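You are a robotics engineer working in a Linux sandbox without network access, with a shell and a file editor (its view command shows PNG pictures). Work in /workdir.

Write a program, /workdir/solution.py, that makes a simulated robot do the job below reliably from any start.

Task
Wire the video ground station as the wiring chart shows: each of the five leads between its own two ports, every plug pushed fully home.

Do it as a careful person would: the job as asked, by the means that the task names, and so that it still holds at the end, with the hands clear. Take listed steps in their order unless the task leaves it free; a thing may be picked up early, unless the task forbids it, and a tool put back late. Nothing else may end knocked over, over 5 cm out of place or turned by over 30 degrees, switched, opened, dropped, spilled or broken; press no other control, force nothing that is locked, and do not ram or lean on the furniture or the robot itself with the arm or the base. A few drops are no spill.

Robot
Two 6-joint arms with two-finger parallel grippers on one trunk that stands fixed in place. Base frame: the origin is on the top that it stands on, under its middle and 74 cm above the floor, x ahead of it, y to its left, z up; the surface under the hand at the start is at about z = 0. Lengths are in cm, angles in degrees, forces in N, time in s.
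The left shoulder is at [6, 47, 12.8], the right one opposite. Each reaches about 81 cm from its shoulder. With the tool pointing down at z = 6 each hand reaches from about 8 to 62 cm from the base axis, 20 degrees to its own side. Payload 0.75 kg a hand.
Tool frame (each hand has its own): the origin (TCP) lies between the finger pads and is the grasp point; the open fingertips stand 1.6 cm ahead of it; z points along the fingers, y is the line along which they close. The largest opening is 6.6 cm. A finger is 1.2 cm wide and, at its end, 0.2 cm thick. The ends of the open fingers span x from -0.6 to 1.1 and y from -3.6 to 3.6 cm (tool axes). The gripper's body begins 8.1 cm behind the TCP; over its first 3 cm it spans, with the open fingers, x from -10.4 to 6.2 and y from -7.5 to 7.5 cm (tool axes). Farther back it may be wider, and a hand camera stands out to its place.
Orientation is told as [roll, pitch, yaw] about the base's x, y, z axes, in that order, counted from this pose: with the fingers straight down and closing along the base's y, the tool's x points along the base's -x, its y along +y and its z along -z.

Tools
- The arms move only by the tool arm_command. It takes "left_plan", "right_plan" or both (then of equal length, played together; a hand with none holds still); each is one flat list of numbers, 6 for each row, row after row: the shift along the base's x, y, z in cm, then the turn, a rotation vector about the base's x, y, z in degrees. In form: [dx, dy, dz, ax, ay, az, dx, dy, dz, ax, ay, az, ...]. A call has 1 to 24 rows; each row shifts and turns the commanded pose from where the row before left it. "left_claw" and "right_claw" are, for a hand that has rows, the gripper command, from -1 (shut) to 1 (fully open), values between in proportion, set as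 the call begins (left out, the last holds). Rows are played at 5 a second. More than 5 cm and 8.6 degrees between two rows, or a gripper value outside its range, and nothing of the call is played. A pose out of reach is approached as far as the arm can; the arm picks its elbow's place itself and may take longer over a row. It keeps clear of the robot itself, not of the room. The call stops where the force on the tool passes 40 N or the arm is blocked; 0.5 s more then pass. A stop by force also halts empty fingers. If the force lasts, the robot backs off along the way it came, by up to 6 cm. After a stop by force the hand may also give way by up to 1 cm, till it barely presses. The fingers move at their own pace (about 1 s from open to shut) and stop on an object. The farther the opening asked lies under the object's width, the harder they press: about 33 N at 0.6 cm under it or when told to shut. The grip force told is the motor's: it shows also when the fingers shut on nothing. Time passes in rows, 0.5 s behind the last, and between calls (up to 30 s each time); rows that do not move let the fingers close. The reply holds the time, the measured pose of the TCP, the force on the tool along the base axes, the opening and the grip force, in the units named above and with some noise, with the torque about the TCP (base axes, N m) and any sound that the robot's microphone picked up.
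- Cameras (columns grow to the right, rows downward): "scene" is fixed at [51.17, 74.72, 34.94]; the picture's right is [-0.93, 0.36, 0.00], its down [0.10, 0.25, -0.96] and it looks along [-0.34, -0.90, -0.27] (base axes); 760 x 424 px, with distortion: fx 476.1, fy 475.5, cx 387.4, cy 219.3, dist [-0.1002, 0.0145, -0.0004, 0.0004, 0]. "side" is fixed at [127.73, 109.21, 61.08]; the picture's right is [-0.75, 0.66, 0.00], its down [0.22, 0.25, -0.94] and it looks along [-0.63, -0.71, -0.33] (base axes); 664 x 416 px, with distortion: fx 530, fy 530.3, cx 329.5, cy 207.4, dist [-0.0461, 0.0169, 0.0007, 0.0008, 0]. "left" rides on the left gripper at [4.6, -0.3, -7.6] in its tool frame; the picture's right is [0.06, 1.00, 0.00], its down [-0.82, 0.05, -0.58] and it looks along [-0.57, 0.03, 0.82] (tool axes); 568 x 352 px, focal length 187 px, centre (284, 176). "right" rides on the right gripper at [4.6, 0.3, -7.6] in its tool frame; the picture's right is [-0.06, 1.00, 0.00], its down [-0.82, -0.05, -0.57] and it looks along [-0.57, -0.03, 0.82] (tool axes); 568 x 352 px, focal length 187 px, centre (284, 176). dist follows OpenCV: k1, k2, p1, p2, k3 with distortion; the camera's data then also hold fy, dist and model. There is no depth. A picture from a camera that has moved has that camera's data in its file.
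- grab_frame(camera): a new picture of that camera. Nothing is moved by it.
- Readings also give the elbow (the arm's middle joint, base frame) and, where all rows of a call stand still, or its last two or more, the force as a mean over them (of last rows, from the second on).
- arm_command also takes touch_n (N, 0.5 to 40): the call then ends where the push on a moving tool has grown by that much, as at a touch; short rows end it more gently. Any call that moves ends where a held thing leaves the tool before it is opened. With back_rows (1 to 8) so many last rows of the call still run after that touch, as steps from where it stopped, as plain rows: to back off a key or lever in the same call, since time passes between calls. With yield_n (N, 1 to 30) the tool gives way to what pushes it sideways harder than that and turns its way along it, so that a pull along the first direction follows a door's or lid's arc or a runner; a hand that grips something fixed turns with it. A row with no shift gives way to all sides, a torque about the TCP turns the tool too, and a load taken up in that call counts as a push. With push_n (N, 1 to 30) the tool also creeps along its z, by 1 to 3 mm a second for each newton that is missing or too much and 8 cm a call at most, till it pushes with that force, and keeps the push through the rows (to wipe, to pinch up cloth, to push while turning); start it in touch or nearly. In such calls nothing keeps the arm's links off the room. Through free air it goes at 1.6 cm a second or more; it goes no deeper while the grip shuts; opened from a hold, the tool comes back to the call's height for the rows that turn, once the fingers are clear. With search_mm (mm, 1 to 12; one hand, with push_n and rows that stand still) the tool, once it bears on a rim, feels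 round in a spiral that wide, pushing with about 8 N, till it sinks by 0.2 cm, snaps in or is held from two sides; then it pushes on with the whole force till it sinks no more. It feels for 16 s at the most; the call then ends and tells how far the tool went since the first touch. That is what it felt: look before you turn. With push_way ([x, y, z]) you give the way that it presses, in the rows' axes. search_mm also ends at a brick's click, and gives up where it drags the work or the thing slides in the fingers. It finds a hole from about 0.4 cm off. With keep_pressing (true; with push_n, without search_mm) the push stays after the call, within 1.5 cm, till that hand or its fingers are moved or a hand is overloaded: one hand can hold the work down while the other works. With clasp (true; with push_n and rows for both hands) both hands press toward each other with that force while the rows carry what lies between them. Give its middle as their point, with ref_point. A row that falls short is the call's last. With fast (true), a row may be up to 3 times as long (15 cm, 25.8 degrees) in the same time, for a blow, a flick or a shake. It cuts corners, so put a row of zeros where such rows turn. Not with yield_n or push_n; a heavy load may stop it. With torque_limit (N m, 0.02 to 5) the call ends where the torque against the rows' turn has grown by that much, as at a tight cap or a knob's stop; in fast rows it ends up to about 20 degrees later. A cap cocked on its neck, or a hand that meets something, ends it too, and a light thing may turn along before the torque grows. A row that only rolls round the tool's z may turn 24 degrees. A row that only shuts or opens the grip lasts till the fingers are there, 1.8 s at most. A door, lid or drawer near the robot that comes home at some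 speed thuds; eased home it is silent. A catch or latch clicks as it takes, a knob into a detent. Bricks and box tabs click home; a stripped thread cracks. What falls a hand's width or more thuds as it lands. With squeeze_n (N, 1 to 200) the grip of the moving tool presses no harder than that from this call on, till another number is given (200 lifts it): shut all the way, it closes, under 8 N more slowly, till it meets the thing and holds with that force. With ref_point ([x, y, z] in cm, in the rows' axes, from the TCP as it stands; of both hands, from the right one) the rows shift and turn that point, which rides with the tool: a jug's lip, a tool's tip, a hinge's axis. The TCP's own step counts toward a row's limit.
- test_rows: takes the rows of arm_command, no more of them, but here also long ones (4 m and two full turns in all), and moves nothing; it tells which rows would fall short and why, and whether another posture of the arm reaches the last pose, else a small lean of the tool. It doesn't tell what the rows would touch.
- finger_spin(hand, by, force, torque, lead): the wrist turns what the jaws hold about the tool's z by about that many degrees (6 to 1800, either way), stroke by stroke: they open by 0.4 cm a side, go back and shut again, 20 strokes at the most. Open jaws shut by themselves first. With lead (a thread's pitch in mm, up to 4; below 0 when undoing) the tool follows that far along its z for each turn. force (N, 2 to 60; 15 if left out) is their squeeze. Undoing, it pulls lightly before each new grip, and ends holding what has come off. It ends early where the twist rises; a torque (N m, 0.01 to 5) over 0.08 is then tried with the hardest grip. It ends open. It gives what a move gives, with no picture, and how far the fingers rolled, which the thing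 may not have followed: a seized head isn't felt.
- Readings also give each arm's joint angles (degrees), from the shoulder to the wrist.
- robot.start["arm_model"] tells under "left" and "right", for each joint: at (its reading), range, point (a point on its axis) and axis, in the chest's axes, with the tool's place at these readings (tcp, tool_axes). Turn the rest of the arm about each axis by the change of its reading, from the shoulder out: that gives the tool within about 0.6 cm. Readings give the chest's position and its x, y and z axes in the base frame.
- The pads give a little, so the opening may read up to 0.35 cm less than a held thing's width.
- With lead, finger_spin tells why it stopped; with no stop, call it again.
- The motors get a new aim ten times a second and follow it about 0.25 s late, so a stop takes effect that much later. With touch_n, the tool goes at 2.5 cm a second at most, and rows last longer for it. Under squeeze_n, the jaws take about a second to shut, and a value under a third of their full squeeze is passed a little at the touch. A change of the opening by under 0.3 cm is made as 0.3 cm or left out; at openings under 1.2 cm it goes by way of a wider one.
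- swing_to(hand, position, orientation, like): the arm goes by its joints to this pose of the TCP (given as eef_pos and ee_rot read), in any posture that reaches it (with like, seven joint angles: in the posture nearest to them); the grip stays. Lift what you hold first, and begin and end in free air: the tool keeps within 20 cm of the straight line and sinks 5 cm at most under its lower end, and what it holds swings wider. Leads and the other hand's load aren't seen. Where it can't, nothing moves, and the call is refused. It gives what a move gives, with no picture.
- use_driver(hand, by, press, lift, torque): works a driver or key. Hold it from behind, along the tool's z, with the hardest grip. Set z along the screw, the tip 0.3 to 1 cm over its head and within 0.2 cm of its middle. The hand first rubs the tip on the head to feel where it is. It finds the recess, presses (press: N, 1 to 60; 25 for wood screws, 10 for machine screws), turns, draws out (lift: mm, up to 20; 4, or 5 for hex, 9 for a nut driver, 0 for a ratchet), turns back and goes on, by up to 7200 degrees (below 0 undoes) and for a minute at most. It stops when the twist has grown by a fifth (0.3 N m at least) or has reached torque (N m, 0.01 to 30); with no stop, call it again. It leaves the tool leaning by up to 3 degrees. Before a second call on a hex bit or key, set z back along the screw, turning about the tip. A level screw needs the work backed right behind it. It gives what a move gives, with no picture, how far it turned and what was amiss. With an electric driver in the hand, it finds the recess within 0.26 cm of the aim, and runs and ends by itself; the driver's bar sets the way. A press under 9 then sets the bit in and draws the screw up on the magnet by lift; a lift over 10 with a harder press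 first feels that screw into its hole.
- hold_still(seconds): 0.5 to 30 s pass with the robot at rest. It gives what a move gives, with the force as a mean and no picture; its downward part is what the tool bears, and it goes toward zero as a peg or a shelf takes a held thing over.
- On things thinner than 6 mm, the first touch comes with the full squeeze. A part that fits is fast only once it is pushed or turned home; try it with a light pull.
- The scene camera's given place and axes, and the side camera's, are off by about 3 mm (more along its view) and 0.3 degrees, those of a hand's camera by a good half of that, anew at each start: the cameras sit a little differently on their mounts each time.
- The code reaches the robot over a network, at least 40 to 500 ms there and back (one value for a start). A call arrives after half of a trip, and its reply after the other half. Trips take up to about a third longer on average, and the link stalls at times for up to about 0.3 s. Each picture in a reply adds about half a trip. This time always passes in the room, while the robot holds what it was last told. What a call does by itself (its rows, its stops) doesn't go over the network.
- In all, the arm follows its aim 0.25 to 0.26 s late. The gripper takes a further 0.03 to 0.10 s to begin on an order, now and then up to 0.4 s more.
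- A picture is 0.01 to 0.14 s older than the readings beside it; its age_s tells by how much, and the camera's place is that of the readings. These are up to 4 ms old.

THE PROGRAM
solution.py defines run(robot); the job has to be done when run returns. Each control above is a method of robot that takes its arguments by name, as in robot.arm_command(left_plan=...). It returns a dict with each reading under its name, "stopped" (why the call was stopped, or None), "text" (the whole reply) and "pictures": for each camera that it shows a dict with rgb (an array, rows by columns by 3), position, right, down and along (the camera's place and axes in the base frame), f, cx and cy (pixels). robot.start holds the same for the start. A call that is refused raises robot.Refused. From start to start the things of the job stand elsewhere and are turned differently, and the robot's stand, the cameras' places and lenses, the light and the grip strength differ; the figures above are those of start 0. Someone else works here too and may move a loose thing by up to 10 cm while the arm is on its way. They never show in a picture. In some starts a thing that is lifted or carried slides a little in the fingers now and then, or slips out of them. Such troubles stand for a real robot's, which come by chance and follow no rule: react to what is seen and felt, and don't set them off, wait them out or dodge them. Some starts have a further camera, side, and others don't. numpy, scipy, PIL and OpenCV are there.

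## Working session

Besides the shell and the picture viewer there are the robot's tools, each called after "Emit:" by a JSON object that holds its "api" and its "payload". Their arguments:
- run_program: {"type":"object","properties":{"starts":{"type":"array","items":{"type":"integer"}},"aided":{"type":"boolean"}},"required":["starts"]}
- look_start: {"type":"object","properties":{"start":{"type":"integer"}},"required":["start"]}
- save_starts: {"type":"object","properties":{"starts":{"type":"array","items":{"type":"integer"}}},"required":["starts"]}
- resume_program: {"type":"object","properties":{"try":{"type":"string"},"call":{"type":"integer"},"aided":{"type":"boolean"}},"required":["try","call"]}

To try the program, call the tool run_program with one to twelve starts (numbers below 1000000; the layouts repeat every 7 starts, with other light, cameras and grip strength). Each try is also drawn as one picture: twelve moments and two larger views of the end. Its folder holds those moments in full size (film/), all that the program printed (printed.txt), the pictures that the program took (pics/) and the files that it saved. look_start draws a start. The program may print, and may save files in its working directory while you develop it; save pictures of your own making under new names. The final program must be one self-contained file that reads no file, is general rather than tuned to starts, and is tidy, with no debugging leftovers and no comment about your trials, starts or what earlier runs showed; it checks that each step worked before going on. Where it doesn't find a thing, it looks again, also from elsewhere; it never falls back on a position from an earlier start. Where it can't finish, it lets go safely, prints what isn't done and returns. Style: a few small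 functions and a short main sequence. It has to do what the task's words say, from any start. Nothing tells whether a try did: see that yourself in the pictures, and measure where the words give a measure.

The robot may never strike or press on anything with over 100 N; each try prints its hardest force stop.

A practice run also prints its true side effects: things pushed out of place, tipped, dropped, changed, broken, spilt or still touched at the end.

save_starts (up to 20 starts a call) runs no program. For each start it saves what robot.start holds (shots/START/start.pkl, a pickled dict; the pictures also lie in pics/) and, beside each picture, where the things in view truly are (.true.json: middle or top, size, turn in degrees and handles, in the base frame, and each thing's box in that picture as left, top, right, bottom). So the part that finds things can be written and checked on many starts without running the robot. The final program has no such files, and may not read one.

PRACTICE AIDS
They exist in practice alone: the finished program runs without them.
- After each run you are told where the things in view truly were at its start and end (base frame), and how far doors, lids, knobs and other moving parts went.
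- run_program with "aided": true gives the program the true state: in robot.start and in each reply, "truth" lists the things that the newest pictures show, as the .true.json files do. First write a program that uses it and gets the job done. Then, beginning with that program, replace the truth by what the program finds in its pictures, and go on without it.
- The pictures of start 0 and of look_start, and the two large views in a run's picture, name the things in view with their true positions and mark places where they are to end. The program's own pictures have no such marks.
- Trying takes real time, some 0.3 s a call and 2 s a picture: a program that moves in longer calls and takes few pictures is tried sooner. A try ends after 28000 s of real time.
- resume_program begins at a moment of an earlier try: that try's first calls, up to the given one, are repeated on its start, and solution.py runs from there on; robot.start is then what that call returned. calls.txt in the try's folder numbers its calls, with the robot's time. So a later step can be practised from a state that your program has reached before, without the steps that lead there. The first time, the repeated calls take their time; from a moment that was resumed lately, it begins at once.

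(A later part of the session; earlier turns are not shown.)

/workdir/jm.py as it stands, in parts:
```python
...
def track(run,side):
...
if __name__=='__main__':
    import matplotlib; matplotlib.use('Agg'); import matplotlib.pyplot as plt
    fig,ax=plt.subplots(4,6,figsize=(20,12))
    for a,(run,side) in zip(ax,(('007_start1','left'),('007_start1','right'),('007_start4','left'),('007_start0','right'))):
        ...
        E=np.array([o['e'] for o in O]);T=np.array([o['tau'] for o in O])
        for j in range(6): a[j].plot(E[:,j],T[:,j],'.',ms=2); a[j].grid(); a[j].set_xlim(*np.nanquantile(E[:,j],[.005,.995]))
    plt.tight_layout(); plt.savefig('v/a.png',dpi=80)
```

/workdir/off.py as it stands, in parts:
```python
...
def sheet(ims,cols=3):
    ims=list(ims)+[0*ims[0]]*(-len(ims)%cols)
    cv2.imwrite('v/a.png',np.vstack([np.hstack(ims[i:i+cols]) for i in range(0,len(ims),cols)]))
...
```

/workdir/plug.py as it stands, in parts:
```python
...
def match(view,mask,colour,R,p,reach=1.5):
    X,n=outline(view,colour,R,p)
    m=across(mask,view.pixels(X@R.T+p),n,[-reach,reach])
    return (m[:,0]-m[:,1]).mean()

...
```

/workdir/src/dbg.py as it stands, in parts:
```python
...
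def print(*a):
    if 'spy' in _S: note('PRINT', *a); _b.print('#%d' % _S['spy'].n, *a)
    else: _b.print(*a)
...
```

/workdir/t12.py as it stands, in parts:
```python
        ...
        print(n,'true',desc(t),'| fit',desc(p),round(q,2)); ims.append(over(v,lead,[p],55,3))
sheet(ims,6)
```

```bash
cd /workdir && cat > plt.py <<'E'
import numpy as np,cv2
def panel(x,y,title='',w=320,h=240,line=False):
    im=np.full((h,w,3),255,np.uint8); ok=np.isfinite(x)&np.isfinite(y); x,y=x[ok],y[ok]
    x0,x1=np.quantile(x,[.003,.997]);y0,y1=np.quantile(y,[.003,.997])
    f=lambda a,b:(int(30+(a-x0)/(x1-x0+1e-9)*(w-40)),int(h-20-(b-y0)/(y1-y0+1e-9)*(h-40)))
    cv2.line(im,f(0,y0),f(0,y1),(200,200,200));cv2.line(im,f(x0,0),f(x1,0),(200,200,200))
    for a,b in zip(x,y): cv2.circle(im,f(a,b),1,(200,60,0),-1)
    cv2.putText(im,f'{title} x {x0:.2f}..{x1:.2f} y {y0:.2f}..{y1:.2f}',(2,12),0,0.4,(0,0,0))
    return im
E
python - <<'E'
s=open('/workdir/jm.py').read()
s=s.replace("import matplotlib; matplotlib.use('Agg'); import matplotlib.pyplot as plt\n    fig,ax=plt.subplots(4,6,figsize=(20,12))","from plt import panel\n    ims=[];ax=range(4)")
s=s.replace("a[j].plot(E[:,j],T[:,j],'.',ms=2); a[j].grid(); a[j].set_xlim(*np.nanquantile(E[:,j],[.005,.995]))","ims.append(panel(E[:,j],T[:,j],f'j{j+1}'))").replace("plt.tight_layout(); plt.savefig('v/a.png',dpi=80)","sheet(ims,6)")
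open('/workdir/jm.py','w').write(s)
E
python jm.py | cut -c1-200 | head -60
```

```text
007_start1 left [ 0.    0.   -0.   -0.   -0.01  0.  ] [0.03 0.02 0.03 0.05 0.05 0.05]
   137 [-6.44 -1.87  1.44 -1.85  2.31 -3.34] [ 7.59 -1.48  0.43  4.08 -1.12  2.29] stopped in row 2 (left hand): the arm was blocked; the comma
   169 [-6.29 -2.31  0.79 -1.91  2.63 -2.91] [ 7.48 -0.08 -0.58  4.34 -1.43  2.3 ] stopped in row 2 (left hand): the arm was blocked; the comma
   207 [-6.54 -2.45  0.61 -2.04  2.59 -2.46] [ 7.81  0.02 -0.43  4.52 -2.08  2.78] stopped in row 2 (left hand): the arm was blocked; the comma
   241 [-6.61 -2.49  1.15 -2.06  2.81 -2.87] [ 7.85 -0.22 -1.1   4.52 -1.04  2.86] stopped in row 2 (left hand): the arm was blocked; the comma
   313 [-6.61 -1.47  0.3  -0.48  2.67 -5.6 ] [ 7.92  0.27 -0.01  3.29 -0.18  0.89] stopped in row 2 (left hand): the arm was blocked; the comma
   725 [-7.42 -1.36  0.85 -1.9   2.29 -5.81] [ 7.49 -0.99  0.98  3.1  -1.42  0.26] stopped in row 2 (left hand): the arm was blocked; the comma
   765 [-7.36 -1.76  0.86 -1.9   1.56 -4.44] [ 7.65 -0.82  0.35  2.71 -2.01  1.86] stopped in row 2 (left hand): the arm was blocked; the comma
   810 [-7.79 -2.07  0.4  -1.38  3.01 -3.8 ] [ 7.72  0.62 -1.02  3.96 -1.39  2.67] stopped in row 2 (left hand): the arm was blocked; the comma
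   849 [-7.62 -1.95  1.84 -2.23  2.13 -4.12] [ 7.76 -1.   -1.21  3.12 -0.56  2.92] stopped in row 2 (left hand): the arm was blocked; the comma
   852 [ 8.08  3.01 -1.55  0.3  -0.86  4.4 ] [-9.06  1.34  0.21 -2.28  0.57 -4.63] stopped in row 9 (left hand): the arm was blocked; the comma
   853 [ 6.57  3.06 -2.79  0.77 -0.49  3.72] [-7.7   0.97  3.52 -2.   -1.8  -5.12] stopped in row 4 (left hand): the force on the tool changed 
007_start1 right [-0.  0.  0.  0.  0.  0.] [0.02 0.02 0.02 0.05 0.05 0.05]
   487 [-7.34  1.25  0.43  1.91  2.11  6.18] [ 7.7  -0.46  0.57  2.92 -1.51 -0.09] stopped in row 2 (right hand): the arm was blocked; the comm
   1367 [-6.53  0.96 -0.24 -0.27  2.93  5.08] [ 7.29  0.67  0.43  3.27 -0.22  0.63] stopped in row 2 (right hand): the arm was blocked; the comm
   1407 [-6.7   0.9   0.08 -0.27  3.06  5.34] [7.46 0.45 0.13 3.31 0.3  0.75] stopped in row 2 (right hand): the arm was blocked; the comm
   1449 [-7.09  1.31  0.51 -0.    3.26  5.63] [ 7.94  0.58 -1.01  3.54  0.98  1.17] stopped in row 2 (right hand): the arm was blocked; the comm
   1455 [ 5.78 -0.17 -0.13  2.26 -3.53 -9.2 ] [-6.2  -0.58  0.2  -1.26 -4.33  2.27] stopped in row 6 (right hand): the force on the tool passed 
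   1489 [-6.98  1.3   0.36 -0.54  4.1   5.19] [ 7.47  1.03 -1.42  4.1   1.78  1.05] stopped in row 2 (right hand): the arm was blocked; the comm
007_start4 left [ 0.    0.01 -0.    0.01 -0.   -0.  ] [0.03 0.02 0.03 0.05 0.05 0.05]
   973 [ -6.88   0.49  -0.91   2.52   3.41 -11.59] [ 6.91  2.43 -1.32  1.16  4.79 -3.11] stopped in row 2 (left hand): the force on the tool passed i
   1012 [-7.14  1.21 -1.74  4.19  1.99 -9.76] [ 7.43  1.15  2.19 -0.03  2.35 -1.37] stopped in row 2 (left hand): the force on the tool passed i
   1052 [-7.41  0.24 -1.3   2.9   1.75 -9.43] [ 7.87  1.53  0.44  0.31  2.03 -0.74] stopped in row 2 (left hand): the arm was blocked; the comma
   1093 [ -7.81   0.74  -1.28   2.78   2.67 -11.19] [ 8.02  1.23  1.4   0.7   2.67 -2.46] stopped in row 1 (left hand): the arm was blocked; the comma
   1228 [ -7.52   1.43  -2.36   4.74   2.43 -11.16] [ 7.84  2.08  2.08 -0.56  3.01 -1.82] stopped in row 2 (left hand): the arm was blocked; the comma
   1312 [-7.75  0.19 -0.72  2.52  2.19 -9.58] [ 8.11  1.12  0.31  0.72  2.41 -0.39] stopped in row 2 (left hand): the arm was blocked; the comma
   1350 [ -6.48   1.31  -1.87   4.72   1.52 -10.24] [ 6.94  1.75  1.19 -1.27  3.46 -1.17] stopped in row 2 (left hand): the force on the tool passed i
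   1435 [-7.52  0.66 -0.88  3.28  1.96 -9.27] [ 7.89  0.64  1.48  0.33  2.22 -0.25] stopped in row 2 (left hand): the arm was blocked; the comma
   1480 [-7.57  0.12 -0.17  2.28  3.49 -8.38] [7.53 0.83 0.39 2.19 2.59 0.08] stopped in row 2 (left hand): the arm was blocked; the comma
   1535 [-0.41  0.24  1.11 -2.02 -0.34 -0.87] [ 0.22 -2.44  2.3   0.3  -0.97 -1.73] stopped in row 6 (left hand): the force on the tool passed i
   1573 [-7.36 -0.   -1.07  2.73  2.58 -7.34] [7.53 1.35 0.66 1.46 1.32 0.58] stopped in row 2 (left hand): the arm was blocked; the comma
   1577 [-0.76  0.13 -1.23  1.16 -0.37 -0.33] [ 0.91  0.27  1.72 -0.73 -1.37  0.09] stopped in row 7 (left hand): the force on the tool changed 
   1609 [ -4.51  -0.01   0.53  -7.66   9.86 -36.07] [  0.65  12.23 -18.27   6.41  27.95 -26.74] stopped in row 3 (left hand): the held thing left the tool; 
   1679 [ -6.08   2.08  -0.    -4.28   4.53 -42.66] [  2.68   8.27 -12.92   1.28  26.72 -31.11] stopped in row 3 (left hand): the held thing left the tool; 
   1769 [-7.52 -0.51 -0.65  0.52  1.14 -8.24] [ 8.05  0.48  0.91  0.84 -0.1  -0.68] stopped in row 2 (left hand): the arm was blocked; the comma
   1808 [-7.21 -0.24 -0.61  1.4   2.22 -8.11] [ 7.46  0.91  0.47  1.37  1.22 -0.48] stopped in row 2 (left hand): the arm was blocked; the comma
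   1845 [-7.28 -0.11 -0.26  1.    2.22 -8.75] [ 7.53  0.39  0.8   1.32  1.44 -1.  ] stopped in row 2 (left hand): the arm was blocked; the comma
   1889 [-7.27 -0.17 -0.99  2.51  1.88 -8.62] [ 7.79  1.69 -0.28  0.6   1.9   0.26] stopped in row 2 (left hand): the arm was blocked; the comma
   1893 [-1.19 -0.03 -2.21  1.73  0.83  0.38] [ 1.04  0.84  2.81  0.1  -2.22  0.34] stopped in row 3 (left hand): the force on the tool changed 
007_start0 right [-0.    0.01  0.01  0.01 -0.   -0.01] [0.03 0.02 0.03 0.05 0.05 0.05]
   88 [-7.93  1.65  1.6   2.16  1.72  5.84] [ 7.92 -1.11 -0.14  2.65 -1.13  1.06] stopped in row 2 (right hand): the arm was blocked; the comm
   132 [-7.89  1.54 -0.1   0.31  2.48  4.7 ] [ 7.79  0.76 -0.28  2.83 -1.39  2.05] stopped in row 2 (right hand): the arm was blocked; the comm
   177 [-7.8   1.83  1.41  1.75  2.92  3.58] [ 7.5  -0.75 -0.08  3.78 -1.76  2.59] stopped in row 2 (right hand): the arm was blocked; the comm
   220 [-8.09  0.78  0.34  0.25  3.76  6.21] [ 7.43 -0.2   0.99  3.8  -0.2   0.35] stopped in row 2 (right hand): the arm was blocked; the comm
   339 [-8.08  1.06  0.42  0.26  2.87  6.54] [ 7.81  0.22 -0.11  2.94  0.04  0.81] stopped in row 2 (right hand): the arm was blocked; the comm
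   382 [-7.94  1.4   0.24  0.32  2.99  4.91] [ 7.66  0.4  -0.04  3.28 -0.98  1.83] stopped in row 2 (right hand): the arm was blocked; the comm
   425 [-7.95  2.01  0.93  1.41  3.66  4.44] [ 7.53  0.72 -1.61  4.24 -0.75  2.18] stopped in row 2 (right hand): the arm was blocked; the comm
   502 [-7.81  1.75  1.63  2.17  3.27  5.15] [ 7.44 -0.53 -0.63  4.1  -0.75  1.19] stopped in row 2 (right hand): the arm was blocked; the comm
   545 [-7.98  1.9   1.56  1.62  3.41  3.99] [ 7.64 -0.5  -0.52  4.24 -1.26  2.47] stopped in row 2 (right hand): the arm was blocked; the comm
   583 [-7.8   0.76  0.52  0.95  2.15  7.69] [ 7.62 -0.52  0.81  2.35 -0.16 -0.78] stopped in row 2 (right hand): the arm was blocked; the comm
   632 [-8.33  1.38  0.97  1.86  3.23  6.35] [ 7.89 -0.38  0.14  3.84 -0.91  0.26] stopped in row 2 (right hand): the arm was blocked; the comm
   716 [-7.83  1.14  0.46  0.3   2.85  5.84] [ 7.6   0.11  0.11  3.03 -0.31  1.04] stopped in row 2 (right hand): the arm was blocked; the comm
   756 [-8.2   1.43  1.53  2.13  3.4   4.71] [ 7.67 -1.32  0.79  4.19 -1.57  1.43] stopped in row 2 (right hand): the arm was blocked; the comm
   805 [-8.63  1.39  1.15  1.33  3.86  5.08] [ 8.04 -0.59  0.23  4.32 -0.9   1.75] stopped in row 2 (right hand): the arm was blocked; the comm
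   848 [-8.02  1.86  1.24  2.22  3.53  3.64] [ 7.52 -0.43 -0.36  4.28 -1.78  2.35] stopped in row 2 (right hand): the arm was blocked; the comm
   968 [-7.98  1.27  1.32  1.82  3.4   5.38] [ 7.42 -0.98  0.48  3.99 -0.85  0.82] stopped in row 2 (right hand): the arm was blocked; the comm
   1046 [-7.82  1.44  0.36  0.86  2.85  5.42] [ 7.57  0.18  0.22  3.31 -1.09  0.92] stopped in row 2 (right hand): the arm was blocked; the comm
   1083 [-7.81  0.99  0.74  0.61  2.28  4.91] [ 7.61 -1.01  1.21  2.62 -1.18  1.73] stopped in row 2 (right hand): the arm was blocked; the comm
   1201 [-7.73  1.6  -0.34  0.06  3.11  5.18] [ 7.51  1.47 -0.77  3.31 -0.81  1.42] stopped in row 2 (right hand): the arm was blocked; the comm
   1242 [-7.73  1.38  0.86  1.72  2.48  6.46] [ 7.53 -0.16 -0.23  3.04 -0.66  0.11] stopped in row 2 (right hand): the arm was blocked; the comm
```

View /workdir/v/a.png

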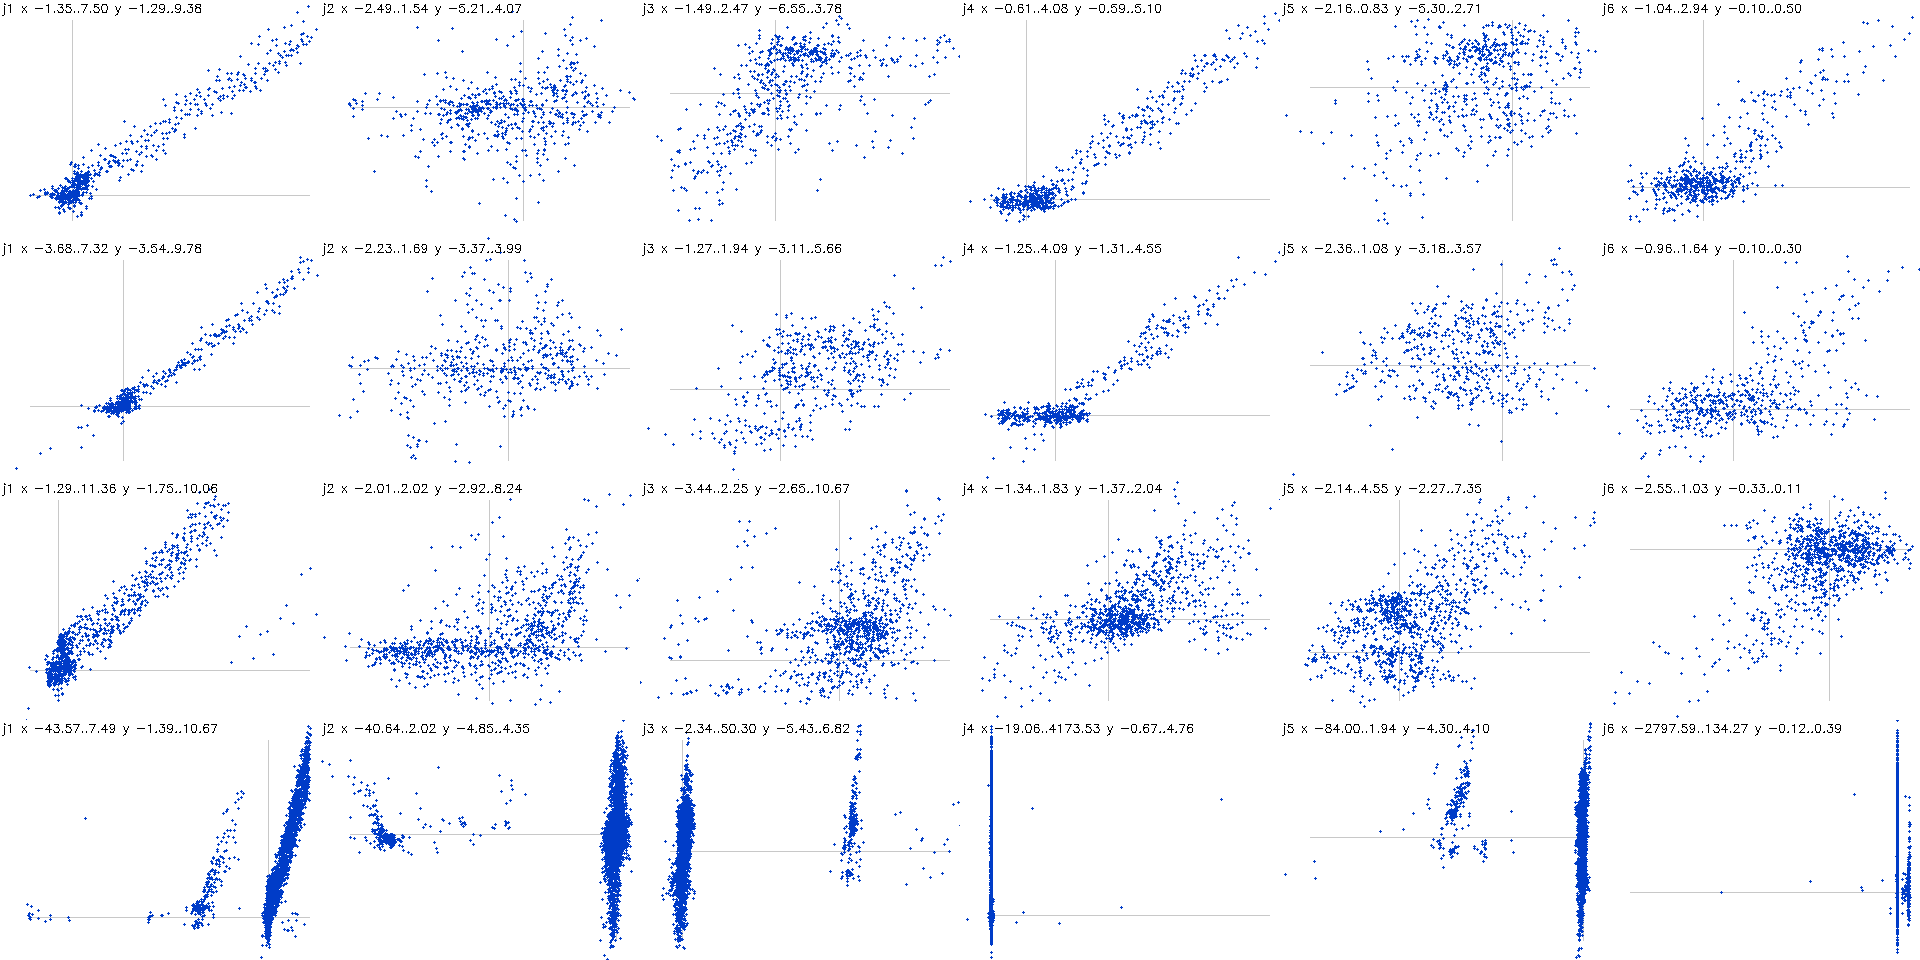

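```bash
cd /workdir && cat > jm2.py <<'E'
exec(open('jm.py').read().split("if __name__")[0])
M,O=track('007_start1','right')
for o in O:
    if 355<o['n']<420: print(o['n'],len(o['rows']),'q',o['q'],'e',o['e'],'tau',o['tau'],'F',o['F'][:3])
E
python jm2.py
```

```text
361 14 q [  60.     7.2  104.9    9.    74.2 -125.8] e [-0.26 -0.48 -0.26  0.25 -0.24 -0.73] tau [-0.18 -0.28 -1.8   0.13 -1.19  0.01] F [-2.6 -4.6 -0.1]
364 7 q [  64.8   26.6   85.5   11.4   79.9 -137.2] e [-0.16 -0.06 -0.4   0.39 -0.39 -0.81] tau [ 0.05 -0.3  -1.59  0.22 -1.22 -0.03] F [-1.5 -4.7  0.6]
367 2 q [  64.8   26.8   85.3   11.5   79.9 -137.2] e [-0.17 -0.26 -0.23  0.24 -0.37 -0.79] tau [-0.18 -0.08 -1.7   0.14 -1.26  0.02] F [-2.4 -5.6  0.8]
368 3 q [  64.5   36.4   76.2   13.8   90.  -149. ] e [-0.58 -0.26 -0.42  0.19  0.26 -1.16] tau [-0.65 -0.48 -2.19  0.07 -1.32  0.01] F [-4.1 -7.1  0.1]
370 1 q [  63.9   37.8   76.1   13.5   90.1 -149.6] e [-0.21 -0.1  -0.06 -0.42 -0.32 -0.7 ] tau [-0.67 -0.15 -1.44 -0.19 -1.06 -0.  ] F [-3.3 -4.4  0.9]
372 4 q [  63.9   39.1   76.9   12.8   87.9 -149.8] e [ 0.01 -0.18  0.08 -0.16 -0.22 -0.53] tau [-0.    0.69  0.08 -0.15 -0.46 -0.04] F [-0.2 -0.4  2.2]
373 1 q [  64.    39.1   77.    12.8   87.7 -149.8] e [ 0.03  0.   -0.16 -0.19 -0.03 -0.51] tau [-0.14  1.03  0.71 -0.21 -0.16  0.02] F [0.3 1.4 2.5]
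374 1 q [  64.    39.2   77.    12.8   87.5 -149.8] e [ 0.01 -0.06  0.02 -0.19 -0.14 -0.55] tau [ 0.14  0.76  0.61 -0.14 -0.1  -0.03] F [0.8 1.3 1.9]
375 1 q [  64.    39.3   77.1   12.8   87.4 -149.8] e [ 0.   -0.07 -0.   -0.2  -0.1  -0.55] tau [-0.17  0.87  0.6  -0.26 -0.16 -0.03] F [0.1 1.4 2.2]
376 1 q [  64.    39.3   77.1   12.8   87.3 -149.9] e [-0.02  0.01  0.05 -0.17 -0.25 -0.51] tau [ 0.2   0.95  0.6  -0.1  -0.19 -0.04] F [0.8 0.9 2.4]
377 1 q [  64.    39.4   77.1   12.8   87.2 -150. ] e [-0.01  0.    0.17 -0.12 -0.39 -0.44] tau [-0.27  2.51  0.13 -0.12 -1.29  0.02] F [-1.7 -3.3  7. ]
378 1 q [  64.    39.4   77.1   12.8   87.2 -150. ] e [-0.02 -0.08  0.12 -0.13 -0.25 -0.42] tau [-0.03  2.97  1.59 -0.19 -0.4  -0.04] F [0.4 1.1 6.8]
379 2 q [  63.9   39.4   77.2   12.7   87.3 -149.7] e [ 0.07  0.03 -0.07 -0.12 -0.19 -0.77] tau [ 0.31  2.84  1.68 -0.11 -0.33 -0.03] F [1.4 1.5 6.5]
381 11 q [  63.4   28.6   90.1   21.5   78.2 -128.5] e [-0.52 -0.34  0.52  0.18 -0.45 -0.63] tau [ 0.16  0.8   0.88 -0.11  0.07 -0.01] F [1.1 1.7 2. ]
383 7 q [  65.2   26.8   95.3   22.8   73.5 -127.6] e [-0.11 -1.65  0.4   0.28 -0.29 -0.36] tau [ 0.55 -0.45  2.16 -0.06  1.59  0.04] F [ 3.7  7.8 -2.8]
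384 9 q [  65.8   25.3   95.5   22.9   73.4 -126.9] e [-0.05 -1.5   0.33  0.44 -0.4  -0.61] tau [ 0.42  0.12  2.18 -0.18  1.3   0.03] F [ 3.1  7.1 -0.9]
385 8 q [  66.    25.2   95.5   23.1   73.2 -127.1] e [-0.23 -1.32  0.24  0.44 -0.19 -0.86] tau [ 0.7   0.01  2.   -0.05  1.26 -0.  ] F [ 3.5  6.4 -1.1]
386 9 q [  65.7   25.2   95.5   23.2   73.7 -127.6] e [-0.02 -1.05  0.15  0.37 -0.41 -0.6 ] tau [ 0.61  0.28  1.75 -0.03  0.92  0.04] F [ 3.1  5.1 -0.1]
387 8 q [  65.7   25.6   95.1   23.2   73.5 -127.6] e [ 0.08 -1.25  0.44  0.32 -0.43 -0.4 ] tau [ 0.58  0.1   1.55 -0.03  0.89  0.03] F [ 2.9  4.8 -0.5]
388 8 q [  65.8   25.6   95.3   23.    73.7 -127.2] e [ 0.13 -1.37  0.47  0.47 -0.56 -0.49] tau [ 0.57 -0.02  2.24 -0.11  1.43  0.02] F [ 3.5  7.4 -1.4]
389 8 q [  66.    25.6   95.3   23.1   73.4 -127.4] e [ 0.05 -1.48  0.48  0.46 -0.54 -0.37] tau [0.83 0.02 1.83 0.04 1.14 0.04] F [ 3.7  5.6 -1. ]
391 9 q [  65.6   25.4   96.    23.1   72.9 -127.8] e [ 0.05 -1.48 -0.12  0.33  0.06 -0.31] tau [ 1.01 -0.12  2.28  0.01  1.55  0.  ] F [ 4.5  7.2 -1.8]
392 8 q [  65.8   25.1   95.5   23.1   73.4 -127.3] e [ 0.06 -1.21 -0.15  0.27 -0.07 -0.6 ] tau [ 0.41 -0.85  0.64  0.18  0.95  0.04] F [ 1.9  3.3 -3.1]
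393 9 q [  66.    25.1   95.1   22.7   73.7 -127.5] e [-0.12 -0.99  0.25  0.6  -0.49 -0.59] tau [ 0.25  0.06  1.87 -0.19  1.1   0.05] F [ 2.5  6.3 -0.8]
394 9 q [  65.7   25.4   95.6   23.1   73.  -127.6] e [ 0.01 -0.94  0.1   0.58 -0.06 -0.57] tau [ 0.3   0.56  1.71 -0.15  0.75  0.03] F [2.2 4.7 0.7]
395 8 q [  65.8   25.6   95.3   23.2   73.5 -127.7] e [-0.01 -1.2   0.36  0.51 -0.29 -0.44] tau [0.9  0.4  1.91 0.03 0.96 0.01] F [3.8 5.2 0.2]
396 2 q [  66.3   25.6   95.7   23.3   73.3 -127.3] e [-0.07 -1.48  0.35  0.38 -0.44 -0.38] tau [ 0.53 -0.27  1.94 -0.07  1.34  0.02] F [ 3.2  6.9 -1.9]
397 2 q [  66.2   25.1   96.2   23.4   72.8 -126.8] e [ 0.42 -1.65  0.51  0.3  -0.57 -0.45] tau [ 1.26 -0.59  2.08  0.24  1.7   0.04] F [ 5.1  7.1 -3.1]
398 2 q [  66.3   24.8   96.5   23.4   72.4 -126.8] e [ 0.8  -1.62  0.42  0.28 -0.37 -0.67] tau [ 1.5   0.09  2.52  0.09  1.59 -0.03] F [ 5.6  7.3 -1.2]
399 2 q [  66.4   24.8   96.5   23.2   72.4 -126.9] e [ 1.07 -1.58  0.32  0.42 -0.18 -0.78] tau [ 0.9  -1.11  0.64  0.27  1.24 -0.05] F [ 2.7  3.2 -4.2]
400 2 q [  66.5   24.8   96.5   23.2   72.4 -127.2] e [ 1.32 -1.54  0.27  0.68 -0.01 -0.58] tau [ 1.56 -0.87  1.54  0.49  1.67 -0.02] F [ 5.1  5.3 -3.9]
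401 2 q [  66.5   24.8   96.5   23.2   72.4 -127.2] e [ 1.56 -1.47  0.19  0.92  0.17 -0.4 ] tau [ 2.34 -1.07  2.17  0.71  2.09 -0.02] F [ 7.7  7.3 -4.6]
402 2 q [  66.6   24.8   96.5   23.2   72.4 -126.7] e [ 1.81 -1.42  0.15  1.19  0.31 -0.58] tau [ 2.41 -1.63  1.11  1.02  1.88  0.01] F [ 7.   4.3 -6. ]
403 2 q [  66.6   24.8   96.6   23.2   72.4 -126.6] e [ 2.1  -1.38  0.12  1.45  0.44 -0.82] tau [ 2.72 -2.92  0.52  1.35  2.13 -0.09] F [ 7.7  4.5 -9.2]
404 2 q [  66.6   24.8   96.6   23.2   72.4 -127. ] e [ 2.4  -1.33  0.1   1.7   0.57 -0.69] tau [ 2.9  -2.56  0.52  1.61  1.94 -0.03] F [ 8.2  3.6 -8.1]
405 2 q [  66.6   24.8   96.6   23.2   72.4 -127. ] e [ 2.69 -1.26  0.05  1.95  0.74 -0.57] tau [ 3.31 -2.66  1.08  1.79  2.58  0.01] F [ 9.5  5.  -9.3]
406 2 q [  66.6   24.8   96.6   23.3   72.4 -126.8] e [ 2.98 -1.27  0.06  2.16  0.79 -0.69] tau [ 3.26 -2.65  0.55  1.71  2.19 -0.05] F [ 8.8  3.3 -8.8]
407 2 q [  66.6   24.7   96.7   23.4   72.4 -126.8] e [ 3.34 -1.27 -0.02  2.13  0.85 -0.65] tau [ 4.13 -2.86  1.58  2.04  3.07 -0.04] F [ 11.8   6.4 -10.2]
408 2 q [  66.6   24.7   96.7   23.5   72.4 -126.8] e [ 3.76 -1.28 -0.07  2.12  0.89 -0.56] tau [ 4.75 -2.81  1.13  2.44  2.7  -0.03] F [13.   4.2 -9.5]
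409 2 q [  66.6   24.7   96.7   23.5   72.4 -126.7] e [ 4.17 -1.31 -0.07  2.14  0.87 -0.6 ] tau [ 4.63 -3.32  0.36  2.33  2.57 -0.08] F [ 11.9   2.5 -10.8]
410 2 q [  66.7   24.7   96.7   23.4   72.4 -126.5] e [ 4.54 -1.33 -0.08  2.16  0.83 -0.84] tau [ 5.32 -3.2   1.28  2.39  3.19 -0.09] F [ 14.1   4.8 -11.2]
411 2 q [  66.7   24.7   96.7   23.4   72.4 -126.4] e [ 4.96 -1.36 -0.06  2.18  0.74 -1.06] tau [ 5.73 -3.28  1.15  2.82  3.17 -0.05] F [ 15.2   4.  -11.3]
412 2 q [  66.8   24.7   96.7   23.4   72.4 -127. ] e [ 5.28 -1.41  0.03  2.34  0.63 -0.79] tau [ 6.32 -2.47  2.52  2.49  3.42 -0.13] F [17.4  7.2 -9.2]
413 2 q [  66.8   24.7   96.7   23.4   72.4 -127. ] e [ 5.66 -1.41  0.07  2.45  0.61 -0.45] tau [ 7.04 -1.79  3.25  2.63  3.57 -0.08] F [19.5  7.7 -7.7]
414 2 q [  66.8   24.7   96.7   23.4   72.3 -126.9] e [ 6.02 -1.4   0.07  2.54  0.64 -0.21] tau [ 7.34 -1.83  3.16  2.91  3.58 -0.05] F [20.2  7.1 -7.8]
415 2 q [  66.9   24.7   96.8   23.4   72.3 -126.5] e [ 6.32 -1.42  0.07  2.66  0.66 -0.29] tau [ 7.88 -2.83  1.67  3.47  3.41 -0.05] F [ 20.3   2.9 -10.4]
416 2 q [  67.4   24.6   96.8   23.4   72.4 -126.5] e [ 6.11 -1.43  0.14  2.83  0.53 -0.42] tau [ 8.3  -1.11  2.8   3.25  3.03 -0.03] F [21.8  3.7 -5.5]
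417 6 q [  67.5   24.4   97.    23.4   72.3 -126.5] e [ 0.04 -0.98  0.08  0.44 -0.15 -0.34] tau [ 0.41 -0.88  1.57 -0.03  1.46  0.01] F [ 2.6  6.8 -3.6]
419 2 q [  67.5   24.4   97.    23.4   72.4 -126.5] e [ 0.01 -0.95  0.08  0.49 -0.24 -0.4 ] tau [ 0.13 -0.54  0.32  0.13  0.69  0.03] F [ 0.6  1.7 -2.3]
```

```bash
cd /workdir && grep -n '^JOB\|^test\|^PRINT\|^held\|^refit' runs/007_start4/notes.txt | head -60 | cut -c1-250
```

```text
38:JOB white hub 5 V [21.   -0.59  0.55] hd 210.7 pitch -0.0 TRUE d=[-0.07 -0.03  0.05] yaw 211.0 pitch 0
39:test left [21.23 -0.46  1.94] left hand would fall short: row 1, 2 (row 1: the arm would meet the other arm; short by 4.4 cm and 5.0 degrees; no clear posture reaches the last pose from here; it does with the tool turned by [-13.0
40:test left [21.17 -0.38  1.94] left hand would fall short: row 1, 2 (row 1: the arm would meet the other arm; short by 4.6 cm and 7.0 degrees; no clear posture reaches the last pose from here; it does with the tool turned by [-14.0
41:test left [21.27 -0.55  1.94] left hand would fall short: row 1, 2 (row 1: the arm would meet the other arm; short by 5.4 cm and 4.0 degrees; no clear posture reaches the last pose from here; it does with the tool turned by [-12.0
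42:test left [21.1  -0.33  1.94] left hand would fall short: row 1, 2 (row 1: the arm would meet the other arm; short by 4.4 cm and 8.0 degrees; no clear posture reaches the last pose from here; it does with the tool turned by [-14.0
43:test left [21.28 -0.64  1.94] left hand would fall short: row 1, 2 (row 1: the arm would meet the other arm; short by 7.5 cm and 6.0 degrees; no clear posture reaches the last pose from here; it does with the tool turned by [-10.0
44:test left [21.23 -0.46  1.94] left hand would fall short: row 1, 2 (row 1: the arm would meet the other arm; short by 4.4 cm and 5.0 degrees; no clear posture reaches the last pose from here; it does with the tool turned by [-13.0
45:test right [21.23 -0.46  1.94] every row is in reach
50:refit 0.97 [21.08 -0.57  0.7 ] hd 210.7 pitch -1.0 TRUE d=[ 0.01 -0.    0.2 ] yaw 211.0 pitch 0
51:test left [21.24 -0.45  1.94] left hand would fall short: row 1, 2 (row 1: the arm would meet the other arm; short by 11.8 cm and 13.0 degrees; no clear posture reaches the last pose from here; it does with the tool turned by [-13
52:test left [21.18 -0.38  1.94] left hand would fall short: row 1, 2 (row 1: the arm would meet the other arm; short by 9.4 cm and 13.0 degrees; no clear posture reaches the last pose from here; it does with the tool turned by [-11.
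53:test left [21.28 -0.54  1.94] left hand would fall short: row 1, 2 (row 1: the arm would meet the other arm; short by 13.5 cm and 11.0 degrees; no clear posture reaches the last pose from here; it does with the tool turned by [-12
54:test left [21.1  -0.32  1.94] left hand would fall short: row 1, 2 (row 1: the arm would meet the other arm; short by 6.8 cm and 12.0 degrees; no clear posture reaches the last pose from here; it does with the tool turned by [-13.
55:test left [21.29 -0.64  1.94] left hand would fall short: row 1, 2 (row 1: the arm would meet the other arm; short by 14.4 cm and 10.0 degrees; no clear posture reaches the last pose from here; it does with the tool turned by [-1.
56:test left [21.24 -0.45  1.94] left hand would fall short: row 1, 2 (row 1: the arm would meet the other arm; short by 11.8 cm and 13.0 degrees; no clear posture reaches the last pose from here; it does with the tool turned by [-13
57:test right [21.24 -0.45  1.94] every row is in reach
61:refit 0.99 [21.12 -0.54  0.68] hd 210.8 pitch 1.2 TRUE d=[0.05 0.03 0.18] yaw 211.0 pitch 0
64:refit 1.00 [21.11 -0.54  0.65] hd 210.8 pitch 0.6 TRUE d=[0.04 0.02 0.15] yaw 211.0 pitch 0
74:refit 0.95 [21.15 -0.75  0.57] hd 212.1 pitch -0.3 TRUE d=[-0.03  0.02  0.07] yaw 212.0 pitch 0
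75:held [21.13 -0.76  0.55] hd 212.1 pitch -0.2 TRUE d=[-0.04  0.01  0.05] yaw 212.0 pitch 0
95:PRINT white lead: the plug needs another hold
101:JOB white hub 5 V [21.67 -0.02  0.55] hd 198.7 pitch -0.0 TRUE d=[ 0.01 -0.07  0.05] yaw 199.0 pitch 0
102:test left [21.93  0.06  1.94] left hand would fall short: row 1, 2 (row 1: the arm would meet the other arm; short by 5.7 cm and 5.0 degrees; no clear posture reaches the last pose from here; it does with the tool turned by [-12.0
103:test left [21.89  0.15  1.94] left hand would fall short: row 1, 2 (row 1: the arm would meet the other arm; short by 5.9 cm and 7.0 degrees; no clear posture reaches the last pose from here; it does with the tool turned by [-14.0
104:test left [21.95 -0.03  1.94] left hand would fall short: row 1, 2 (row 1: the arm would meet the other arm; short by 4.8 cm and 4.0 degrees; no clear posture reaches the last pose from here; it does with the tool turned by [-10.0
105:test left [21.82  0.22  1.94] left hand would fall short: row 1, 2 (row 1: the arm would meet the other arm; short by 5.5 cm and 8.0 degrees; no clear posture reaches the last pose from here; it does with the tool turned by [-14.0
106:test left [21.94 -0.13  1.94] left hand would fall short: row 1, 2 (row 1: the arm would meet the other arm; short by 7.1 cm and 6.0 degrees; no clear posture reaches the last pose from here; it does with the tool turned by [-13.0
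107:test left [21.93  0.06  1.94] left hand would fall short: row 1, 2 (row 1: the arm would meet the other arm; short by 5.7 cm and 5.0 degrees; no clear posture reaches the last pose from here; it does with the tool turned by [-12.0
108:test right [21.93  0.06  1.94] every row is in reach
113:refit 0.94 [21.8  -0.01  0.8 ] hd 198.7 pitch 2.1 TRUE d=[ 0.13 -0.05  0.3 ] yaw 199.0 pitch 0
114:test left [22.05  0.08  2.18] left hand would fall short: row 1, 2 (row 1: the arm would meet the other arm; short by 13.4 cm and 12.0 degrees; no clear posture reaches the last pose from here; it does with the tool turned by [-12
115:test left [22.01  0.17  2.18] left hand would fall short: row 1, 2 (row 1: the arm would meet the other arm; short by 11.7 cm and 13.0 degrees; no clear posture reaches the last pose from here; it does with the tool turned by [-14
116:test left [22.07 -0.01  2.18] left hand would fall short: row 1, 2 (row 1: the arm would meet the other arm; short by 14.3 cm and 11.0 degrees; no clear posture reaches the last pose from here; it does with the tool turned by [-2.
117:test left [21.94  0.24  2.18] left hand would fall short: row 1, 2 (row 1: the arm would meet the other arm; short by 9.2 cm and 14.0 degrees; no clear posture reaches the last pose from here; it does with the tool turned by [-12.
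118:test left [22.06 -0.11  2.18] left hand would fall short: row 1, 2 (row 1: the arm would meet the other arm; short by 15.0 cm and 12.0 degrees; no clear posture reaches the last pose from here; it does with the tool turned by [-25
119:test left [22.05  0.08  2.18] left hand would fall short: row 1, 2 (row 1: the arm would meet the other arm; short by 13.4 cm and 12.0 degrees; no clear posture reaches the last pose from here; it does with the tool turned by [-12
120:test right [22.05  0.08  2.18] every row is in reach
124:refit 0.98 [21.81  0.    0.69] hd 198.8 pitch 1.2 TRUE d=[ 0.14 -0.04  0.19] yaw 199.0 pitch 0
127:refit 1.00 [21.81  0.01  0.67] hd 198.8 pitch 1.0 TRUE d=[ 0.14 -0.03  0.17] yaw 199.0 pitch 0
139:refit 0.95 [21.78 -0.14  0.61] hd 199.7 pitch -0.7 TRUE d=[0.01 0.02 0.  ] yaw 200.0 pitch 0
140:held [21.72 -0.15  0.56] hd 199.6 pitch -0.6 TRUE d=[-0.05  0.   -0.05] yaw 200.0 pitch 0
160:PRINT white lead: the plug needs another hold
166:JOB white hub 5 V [21.86  0.13  0.55] hd 197.2 pitch -0.0 TRUE d=[-0.01 -0.02  0.05] yaw 197.0 pitch 0
167:test left [22.12  0.21  1.94] left hand would fall short: row 1, 2 (row 1: the arm would meet the other arm; short by 5.4 cm and 5.0 degrees; another posture of the arm reaches the last pose)
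168:test left [22.08  0.3   1.94] left hand would fall short: row 1, 2 (row 1: the arm would meet the other arm; short by 6.1 cm and 8.0 degrees; no clear posture reaches the last pose from here; it does with the tool turned by [11.0,
169:test left [22.13  0.11  1.94] left hand would fall short: row 1, 2 (row 1: the arm would meet the other arm; short by 4.8 cm and 4.0 degrees; no clear posture reaches the last pose from here; it does with the tool turned by [-10.0
170:test left [22.02  0.37  1.94] left hand would fall short: row 1, 2 (row 1: the arm would meet the other arm; short by 5.7 cm and 8.0 degrees; no clear posture reaches the last pose from here; it does with the tool turned by [-14.0
171:test left [22.12  0.02  1.94] left hand would fall short: row 1, 2 (row 1: the arm would meet the other arm; short by 6.6 cm and 5.0 degrees; no clear posture reaches the last pose from here; it does with the tool turned by [-12.0
172:test left [22.12  0.21  1.94] left hand would fall short: row 1, 2 (row 1: the arm would meet the other arm; short by 5.4 cm and 5.0 degrees; another posture of the arm reaches the last pose)
173:test right [22.12  0.21  1.94] every row is in reach
178:refit 0.97 [21.98  0.14  0.78] hd 197.4 pitch 1.8 TRUE d=[ 0.11 -0.01  0.28] yaw 197.0 pitch 0
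179:test left [22.13  0.2   1.94] left hand would fall short: row 1, 2 (row 1: the arm would meet the other arm; short by 13.2 cm and 12.0 degrees; no clear posture reaches the last pose from here; it does with the tool turned by [-12
180:test left [22.09  0.29  1.94] left hand would fall short: row 1, 2 (row 1: the arm would meet the other arm; short by 11.5 cm and 13.0 degrees; no clear posture reaches the last pose from here; it does with the tool turned by [-14
181:test left [22.15  0.11  1.94] left hand would fall short: row 1, 2 (row 1: the arm would meet the other arm; short by 14.0 cm and 10.0 degrees; no clear posture reaches the last pose from here; it does with the tool turned by [-1.
182:test left [22.03  0.36  1.94] left hand would fall short: row 1, 2 (row 1: the arm would meet the other arm; short by 9.1 cm and 13.0 degrees; no clear posture reaches the last pose from here; it does with the tool turned by [-12.
183:test left [22.14  0.01  1.94] left hand would fall short: row 1, 2 (row 1: the arm would meet the other arm; short by 14.8 cm and 12.0 degrees; no clear posture reaches the last pose from here; it does with the tool turned by [-25
184:test left [22.13  0.2   1.94] left hand would fall short: row 1, 2 (row 1: the arm would meet the other arm; short by 13.2 cm and 12.0 degrees; no clear posture reaches the last pose from here; it does with the tool turned by [-12
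185:test right [22.13  0.2   1.94] every row is in reach
189:refit 0.98 [21.98  0.15  0.67] hd 197.3 pitch 0.9 TRUE d=[0.11 0.01 0.17] yaw 197.0 pitch 0
192:refit 1.00 [22.    0.16  0.67] hd 197.5 pitch 1.1 TRUE d=[0.13 0.01 0.17] yaw 197.0 pitch 0
```

```bash
cd /workdir && cat > seg.py <<'E'
import sys,re
run,a,b=sys.argv[1],int(sys.argv[2]),int(sys.argv[3]); skip=sys.argv[4].split(',') if len(sys.argv)>4 else []
n=0
for l in open('runs/'+run+'/notes.txt'):
    m=re.match(r'(?:  #|look )(\d+)',l)
    if m: n=int(m[1])
    if a<=n<=b and not any(l.strip().startswith(s) for s in skip): print(l.rstrip()[:int(sys.argv[5]) if len(sys.argv)>5 else 170])
E
python seg.py 007_start3 985 1016 lean; echo; python seg.py 007_start1 900 980 'lean,#,look'
```

```text
  #985 t=1134 r 2x [-0.29  0.04 -0.   -0.16  0.34  0.58] p=[15.55, -19.05, 4.07] r=[-0.7, -18.2, -178.0] F=[7.9, 1.3, -1.3] o=1.15 w=-131.8
  #986 t=1136 r 2x [-0.29  0.03 -0.   -0.15  0.43  0.58] p=[15.51, -19.1, 4.15] r=[-0.6, -18.4, -177.9] F=[7.6, 0.7, -1.5] o=1.15 w=-131.8
  #987 t=1137 r 2x [-0.29  0.08 -0.02 -0.07  0.23  0.45] p=[15.25, -18.97, 4.24] r=[-0.6, -18.7, -177.6] F=[8.8, 0.5, -2.0] o=1.15 w=-131.8
  #988 t=1138 r 2x [-0.3   0.01 -0.11 -0.09 -0.07  0.16] p=[15.24, -18.97, 4.24] r=[-0.6, -18.7, -177.5] F=[13.4, 3.4, 3.3] o=1.15 w=-131.8
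  #989 t=1140 r 6x [ 1.63 -0.17  0.27  0.6  -1.31 -2.5 ] p=[15.23, -18.97, 4.25] r=[-0.7, -18.7, -177.4] F=[3.6, 3.4, 0.3] o=1.15 w=-132.0
look 990 (1102, 1538) tcp [ 15.11 -18.61   4.73] twist [-0.62  1.09 -4.69] off [-0.01  0.59  0.49]
find_tip [0.63 0.62 0.64 0.63 0.64] [0.05 0.03 0.71] [ -0.59 -17.86   0.91] [ 14.84 -18.43   3.73] hd 178.7 pitch 15.7 TRUE d=[ 0.54 -0.17  0.33] yaw 178.0 pitch -6
depth [0.   0.19 0.15]
  #991 t=1142 r 2x [ 0.26  0.19 -0.11 -0.25 -2.17  0.34] p=[15.22, -18.88, 4.28] r=[-0.6, -17.1, -176.6] F=[-0.1, -0.5, 6.1] o=1.15 w=-131.0
  #992 t=1143 r 2x [ 0.29 -0.08 -0.16 -0.15 -0.49 -0.53] p=[15.22, -18.87, 4.23] r=[-0.4, -16.7, -176.8] F=[-1.2, -0.4, 8.5] o=1.15 w=-130.4
  #993 t=1144 r 2x [ 0.3  -0.09 -0.11  0.06 -0.09 -0.39] p=[15.2, -18.87, 4.21] r=[-0.5, -16.7, -176.8] F=[-3.5, -0.7, 9.6] o=1.15 w=-130.4
  #994 t=1145 r 2x [ 0.3  -0.09 -0.09 -0.04 -0.09 -0.36] p=[16.16, -18.93, 4.11] r=[-0.7, -15.6, -178.5] F=[-0.7, -0.8, 2.0] o=1.15 w=-129.6
  #995 t=1147 r 6x [-0.1   0.34  0.35  0.24 -0.36 -0.11] p=[16.14, -18.98, 4.15] r=[-0.4, -15.7, -178.9] F=[-1.5, -2.6, -0.1] o=1.15 w=-129.2
  #996 t=1148 r 1x [1.5 0.  0.  0.  0.  0. ] p=[17.35, -18.96, 4.25] r=[-0.5, -15.6, -178.9] F=[-2.3, -4.7, -0.9] o=1.15 w=-130.6
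  #997 t=1153 r 24x [   3.51   -0.07    1.26   20.44   -0.91 -175.12] p=[21.14, -18.89, 5.53] r=[-4.1, -28.0, 6.6] F=[-1.1, -4.7, 0.5] o=1.15 w=97.4
  #998 t=1154 r 2x [ 0.    0.   -2.06  0.    0.    0.  ] p=[21.21, -18.51, 3.8] r=[-3.5, -28.1, 5.8] F=[-0.3, 1.0, 3.9] o=1.15 w=101.0
  #999 t=1156 r 5x [-0.35 -0.52 -1.66  3.66 -2.98  0.57] p=[21.18, -18.73, 3.0] r=[-0.8, -29.6, 4.2] F=[0.5, 2.1, -1.0] o=1.15 w=107.3 ["stopped in row 4 (right hand): th
  #1000 t=1157 r 1x [0.  0.  0.1 0.  0.  0. ] p=[21.19, -18.83, 3.05] r=[-1.2, -29.9, 4.5] F=[1.1, 1.6, -1.0] o=1.15 w=107.4
  #1001 t=1158 r 2x [0. 0. 0. 0. 0. 0.] p=[21.18, -18.84, 3.05] r=[-1.6, -29.9, 5.2] F=[0.8, 1.6, -0.9] o=2.44 w=106.8
  #1002 t=1160 r 4x [0.5 0.  3.5 0.  0.  0. ] p=[21.36, -19.11, 6.13] r=[-2.5, -29.8, 6.1] F=[0.6, -0.2, -4.0] o=2.44 w=99.5
PRINT red lead: the plug does not go home
  #1003 t=1162 r 2x [0. 0. 0. 0. 0. 0.] p=[21.35, -19.1, 6.27] r=[-2.4, -29.4, 6.2] F=[-0.3, -0.3, -3.2] o=6.59 w=98.6
  #1004 t=1167 r 24x [ -0.03   4.51   5.24 -20.77   4.06 178.06] p=[21.5, -14.3, 11.81] r=[3.8, -17.8, -177.9] F=[-3.6, -5.0, -0.9] o=6.59 w=-127.7
  #1005 t=1168 r 2x [0. 0. 0. 0. 0. 0.] p=[21.51, -14.27, 11.82] r=[3.8, -17.8, -177.8] F=[-2.4, -4.9, -0.7] o=6.59 w=-127.8
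look 1006 (1067, 1580) tcp [ 21.4  -13.92  12.34] twist [-0.46  0.78 -4.36] off [-0.05  0.55  0.52]
cand [ 20.79 -16.19   0.67] 58.46 [0.63, 0.42]
cand [20.01  0.64  0.67] 137.06 [0.82, 0.64]
JOB red monitor 12 V [ 20.79 -16.19   0.67] hd 58.5 pitch 0.0 TRUE d=[-0.11 -0.02 -0.03] yaw 58.0 pitch 0
test left [ 20.83 -16.47   1.94] left hand would fall short: row 1, 2 (row 1: the arm would meet the other arm; short by 16.7 cm and 29.0 degrees; no clear posture reache
test right [ 21.03 -15.8    1.69] every row is in reach
  #1009 t=1171 r 5x [ -0.62  -2.26  -5.34   4.22   0.65 -14.08] p=[20.91, -16.45, 6.53] r=[-0.3, -18.4, 169.9] F=[1.2, 3.2, 0.0] o=6.59 w=-124.1
look 1010 (817, 1244) tcp [ 20.72 -16.18   6.99] twist [-0.4   1.24 -4.58] off [-0.05  0.55  0.5 ]
cand [19.93  0.79  0.67] 139.89 [0.76, 0.67]
cand [ 20.78 -16.15   0.67] 59.24 [0.49, 0.27]
PRINT red lead: the plug is not where it was seen
  #1011 t=1174 r 5x [ 0.6   2.18  5.01 -0.1  -4.71 14.79] p=[21.35, -14.56, 10.98] r=[0.0, -14.3, -175.9] F=[-0.7, -2.2, -3.2] o=6.59 w=-129.4
look 1012 (1196, 1742) tcp [ 21.23 -14.24  11.49] twist [-0.25  1.01 -4.46] off [-0.07  0.55  0.5 ]
cand [20.01  0.65  0.67] 137.64 [0.8, 0.65]
cand [ 20.83 -16.22   0.67] 57.10 [0.67, 0.42]
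JOB red monitor 12 V [ 20.83 -16.22   0.67] hd 57.1 pitch 0.0 TRUE d=[-0.08 -0.06 -0.03] yaw 58.0 pitch 0
test right [ 21.08 -15.84   1.69] every row is in reach
  #1014 t=1176 r 5x [ -0.41  -1.98  -4.49   0.89   4.49 -14.75] p=[21.05, -16.28, 6.95] r=[-1.1, -18.2, 170.1] F=[2.7, 2.9, 0.7] o=6.59 w=-124.2
look 1015 (790, 1184) tcp [ 20.88 -15.95   7.44] twist [-0.42  1.31 -4.56] off [-0.04  0.54  0.49]
cand [20.08  0.69  0.66] 141.40 [0.74, 0.69]
cand [ 20.85 -16.22   0.67] 56.94 [0.43, 0.29]
PRINT red lead: the plug is not where it was seen
  #1016 t=1179 r 5x [ 0.43  1.95  4.56 -0.89 -4.46 14.8 ] p=[21.46, -14.57, 11.27] r=[-0.4, -14.1, -175.9] F=[-2.2, -3.8, -2.4] o=6.59 w=-129.5

JOB yellow receiver VIDEO [19.61 15.06  0.67] hd 142.7 pitch -0.0 TRUE d=[ 1.38 -0.54  0.07] yaw 143.0 pitch 0
test left [19.82 14.9   1.94] every row is in reach
cand [19.66 15.04  0.67] 142.98 [0.57, 0.46]
PRINT yellow lead: the plug is not where it was seen
cand [19.64 15.07  0.67] 143.19 [0.63, 0.45]
cand [13.93 -5.96  0.66] 180.53 [0.41, 0.36]
cand [14.11 -3.46  0.67] 185.19 [0.37, 0.43]
cand [19.62 15.08  0.67] 142.49 [0.82, 0.66]
cand [19.6  15.1   0.67] 143.61 [0.84, 0.69]
cand [12.79 -0.06  0.66] 188.53 [0.49, 0.43]
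cand [20.04 15.35  0.67] 292.26 [0.3, 0.29]
cand [20.96 14.51  0.66] 144.88 [0.37, 0.37]
JOB yellow receiver VIDEO [19.64 15.07  0.67] hd 143.2 pitch -0.0 TRUE d=[ 1.41 -0.54  0.07] yaw 143.0 pitch 0
test left [19.85 14.91  1.94] every row is in reach
cand [19.65 15.04  0.67] 143.23 [0.59, 0.47]
PRINT yellow lead: the plug is not where it was seen
cand [19.64 15.06  0.67] 143.19 [0.63, 0.46]
cand [14.77 -5.99  0.66] 208.92 [0.36, 0.35]
cand [19.62 15.08  0.67] 142.22 [0.8, 0.66]
cand [13.86 -3.5   0.67] 1.99 [0.36, 0.4]
cand [19.58 15.09  0.67] 143.68 [0.86, 0.71]
cand [19.62 15.03  0.67] 143.77 [0.51, 0.75]
cand [12.44 -0.11  0.67] 185.93 [0.6, 0.44]
JOB yellow recorder IN [12.44 -0.11  0.67] hd 185.9 pitch 0.0 TRUE d=[-1.73  2.14 -2.83] yaw 181.0 pitch -3
PRINT yellow lead: the plug lies out of reach
```

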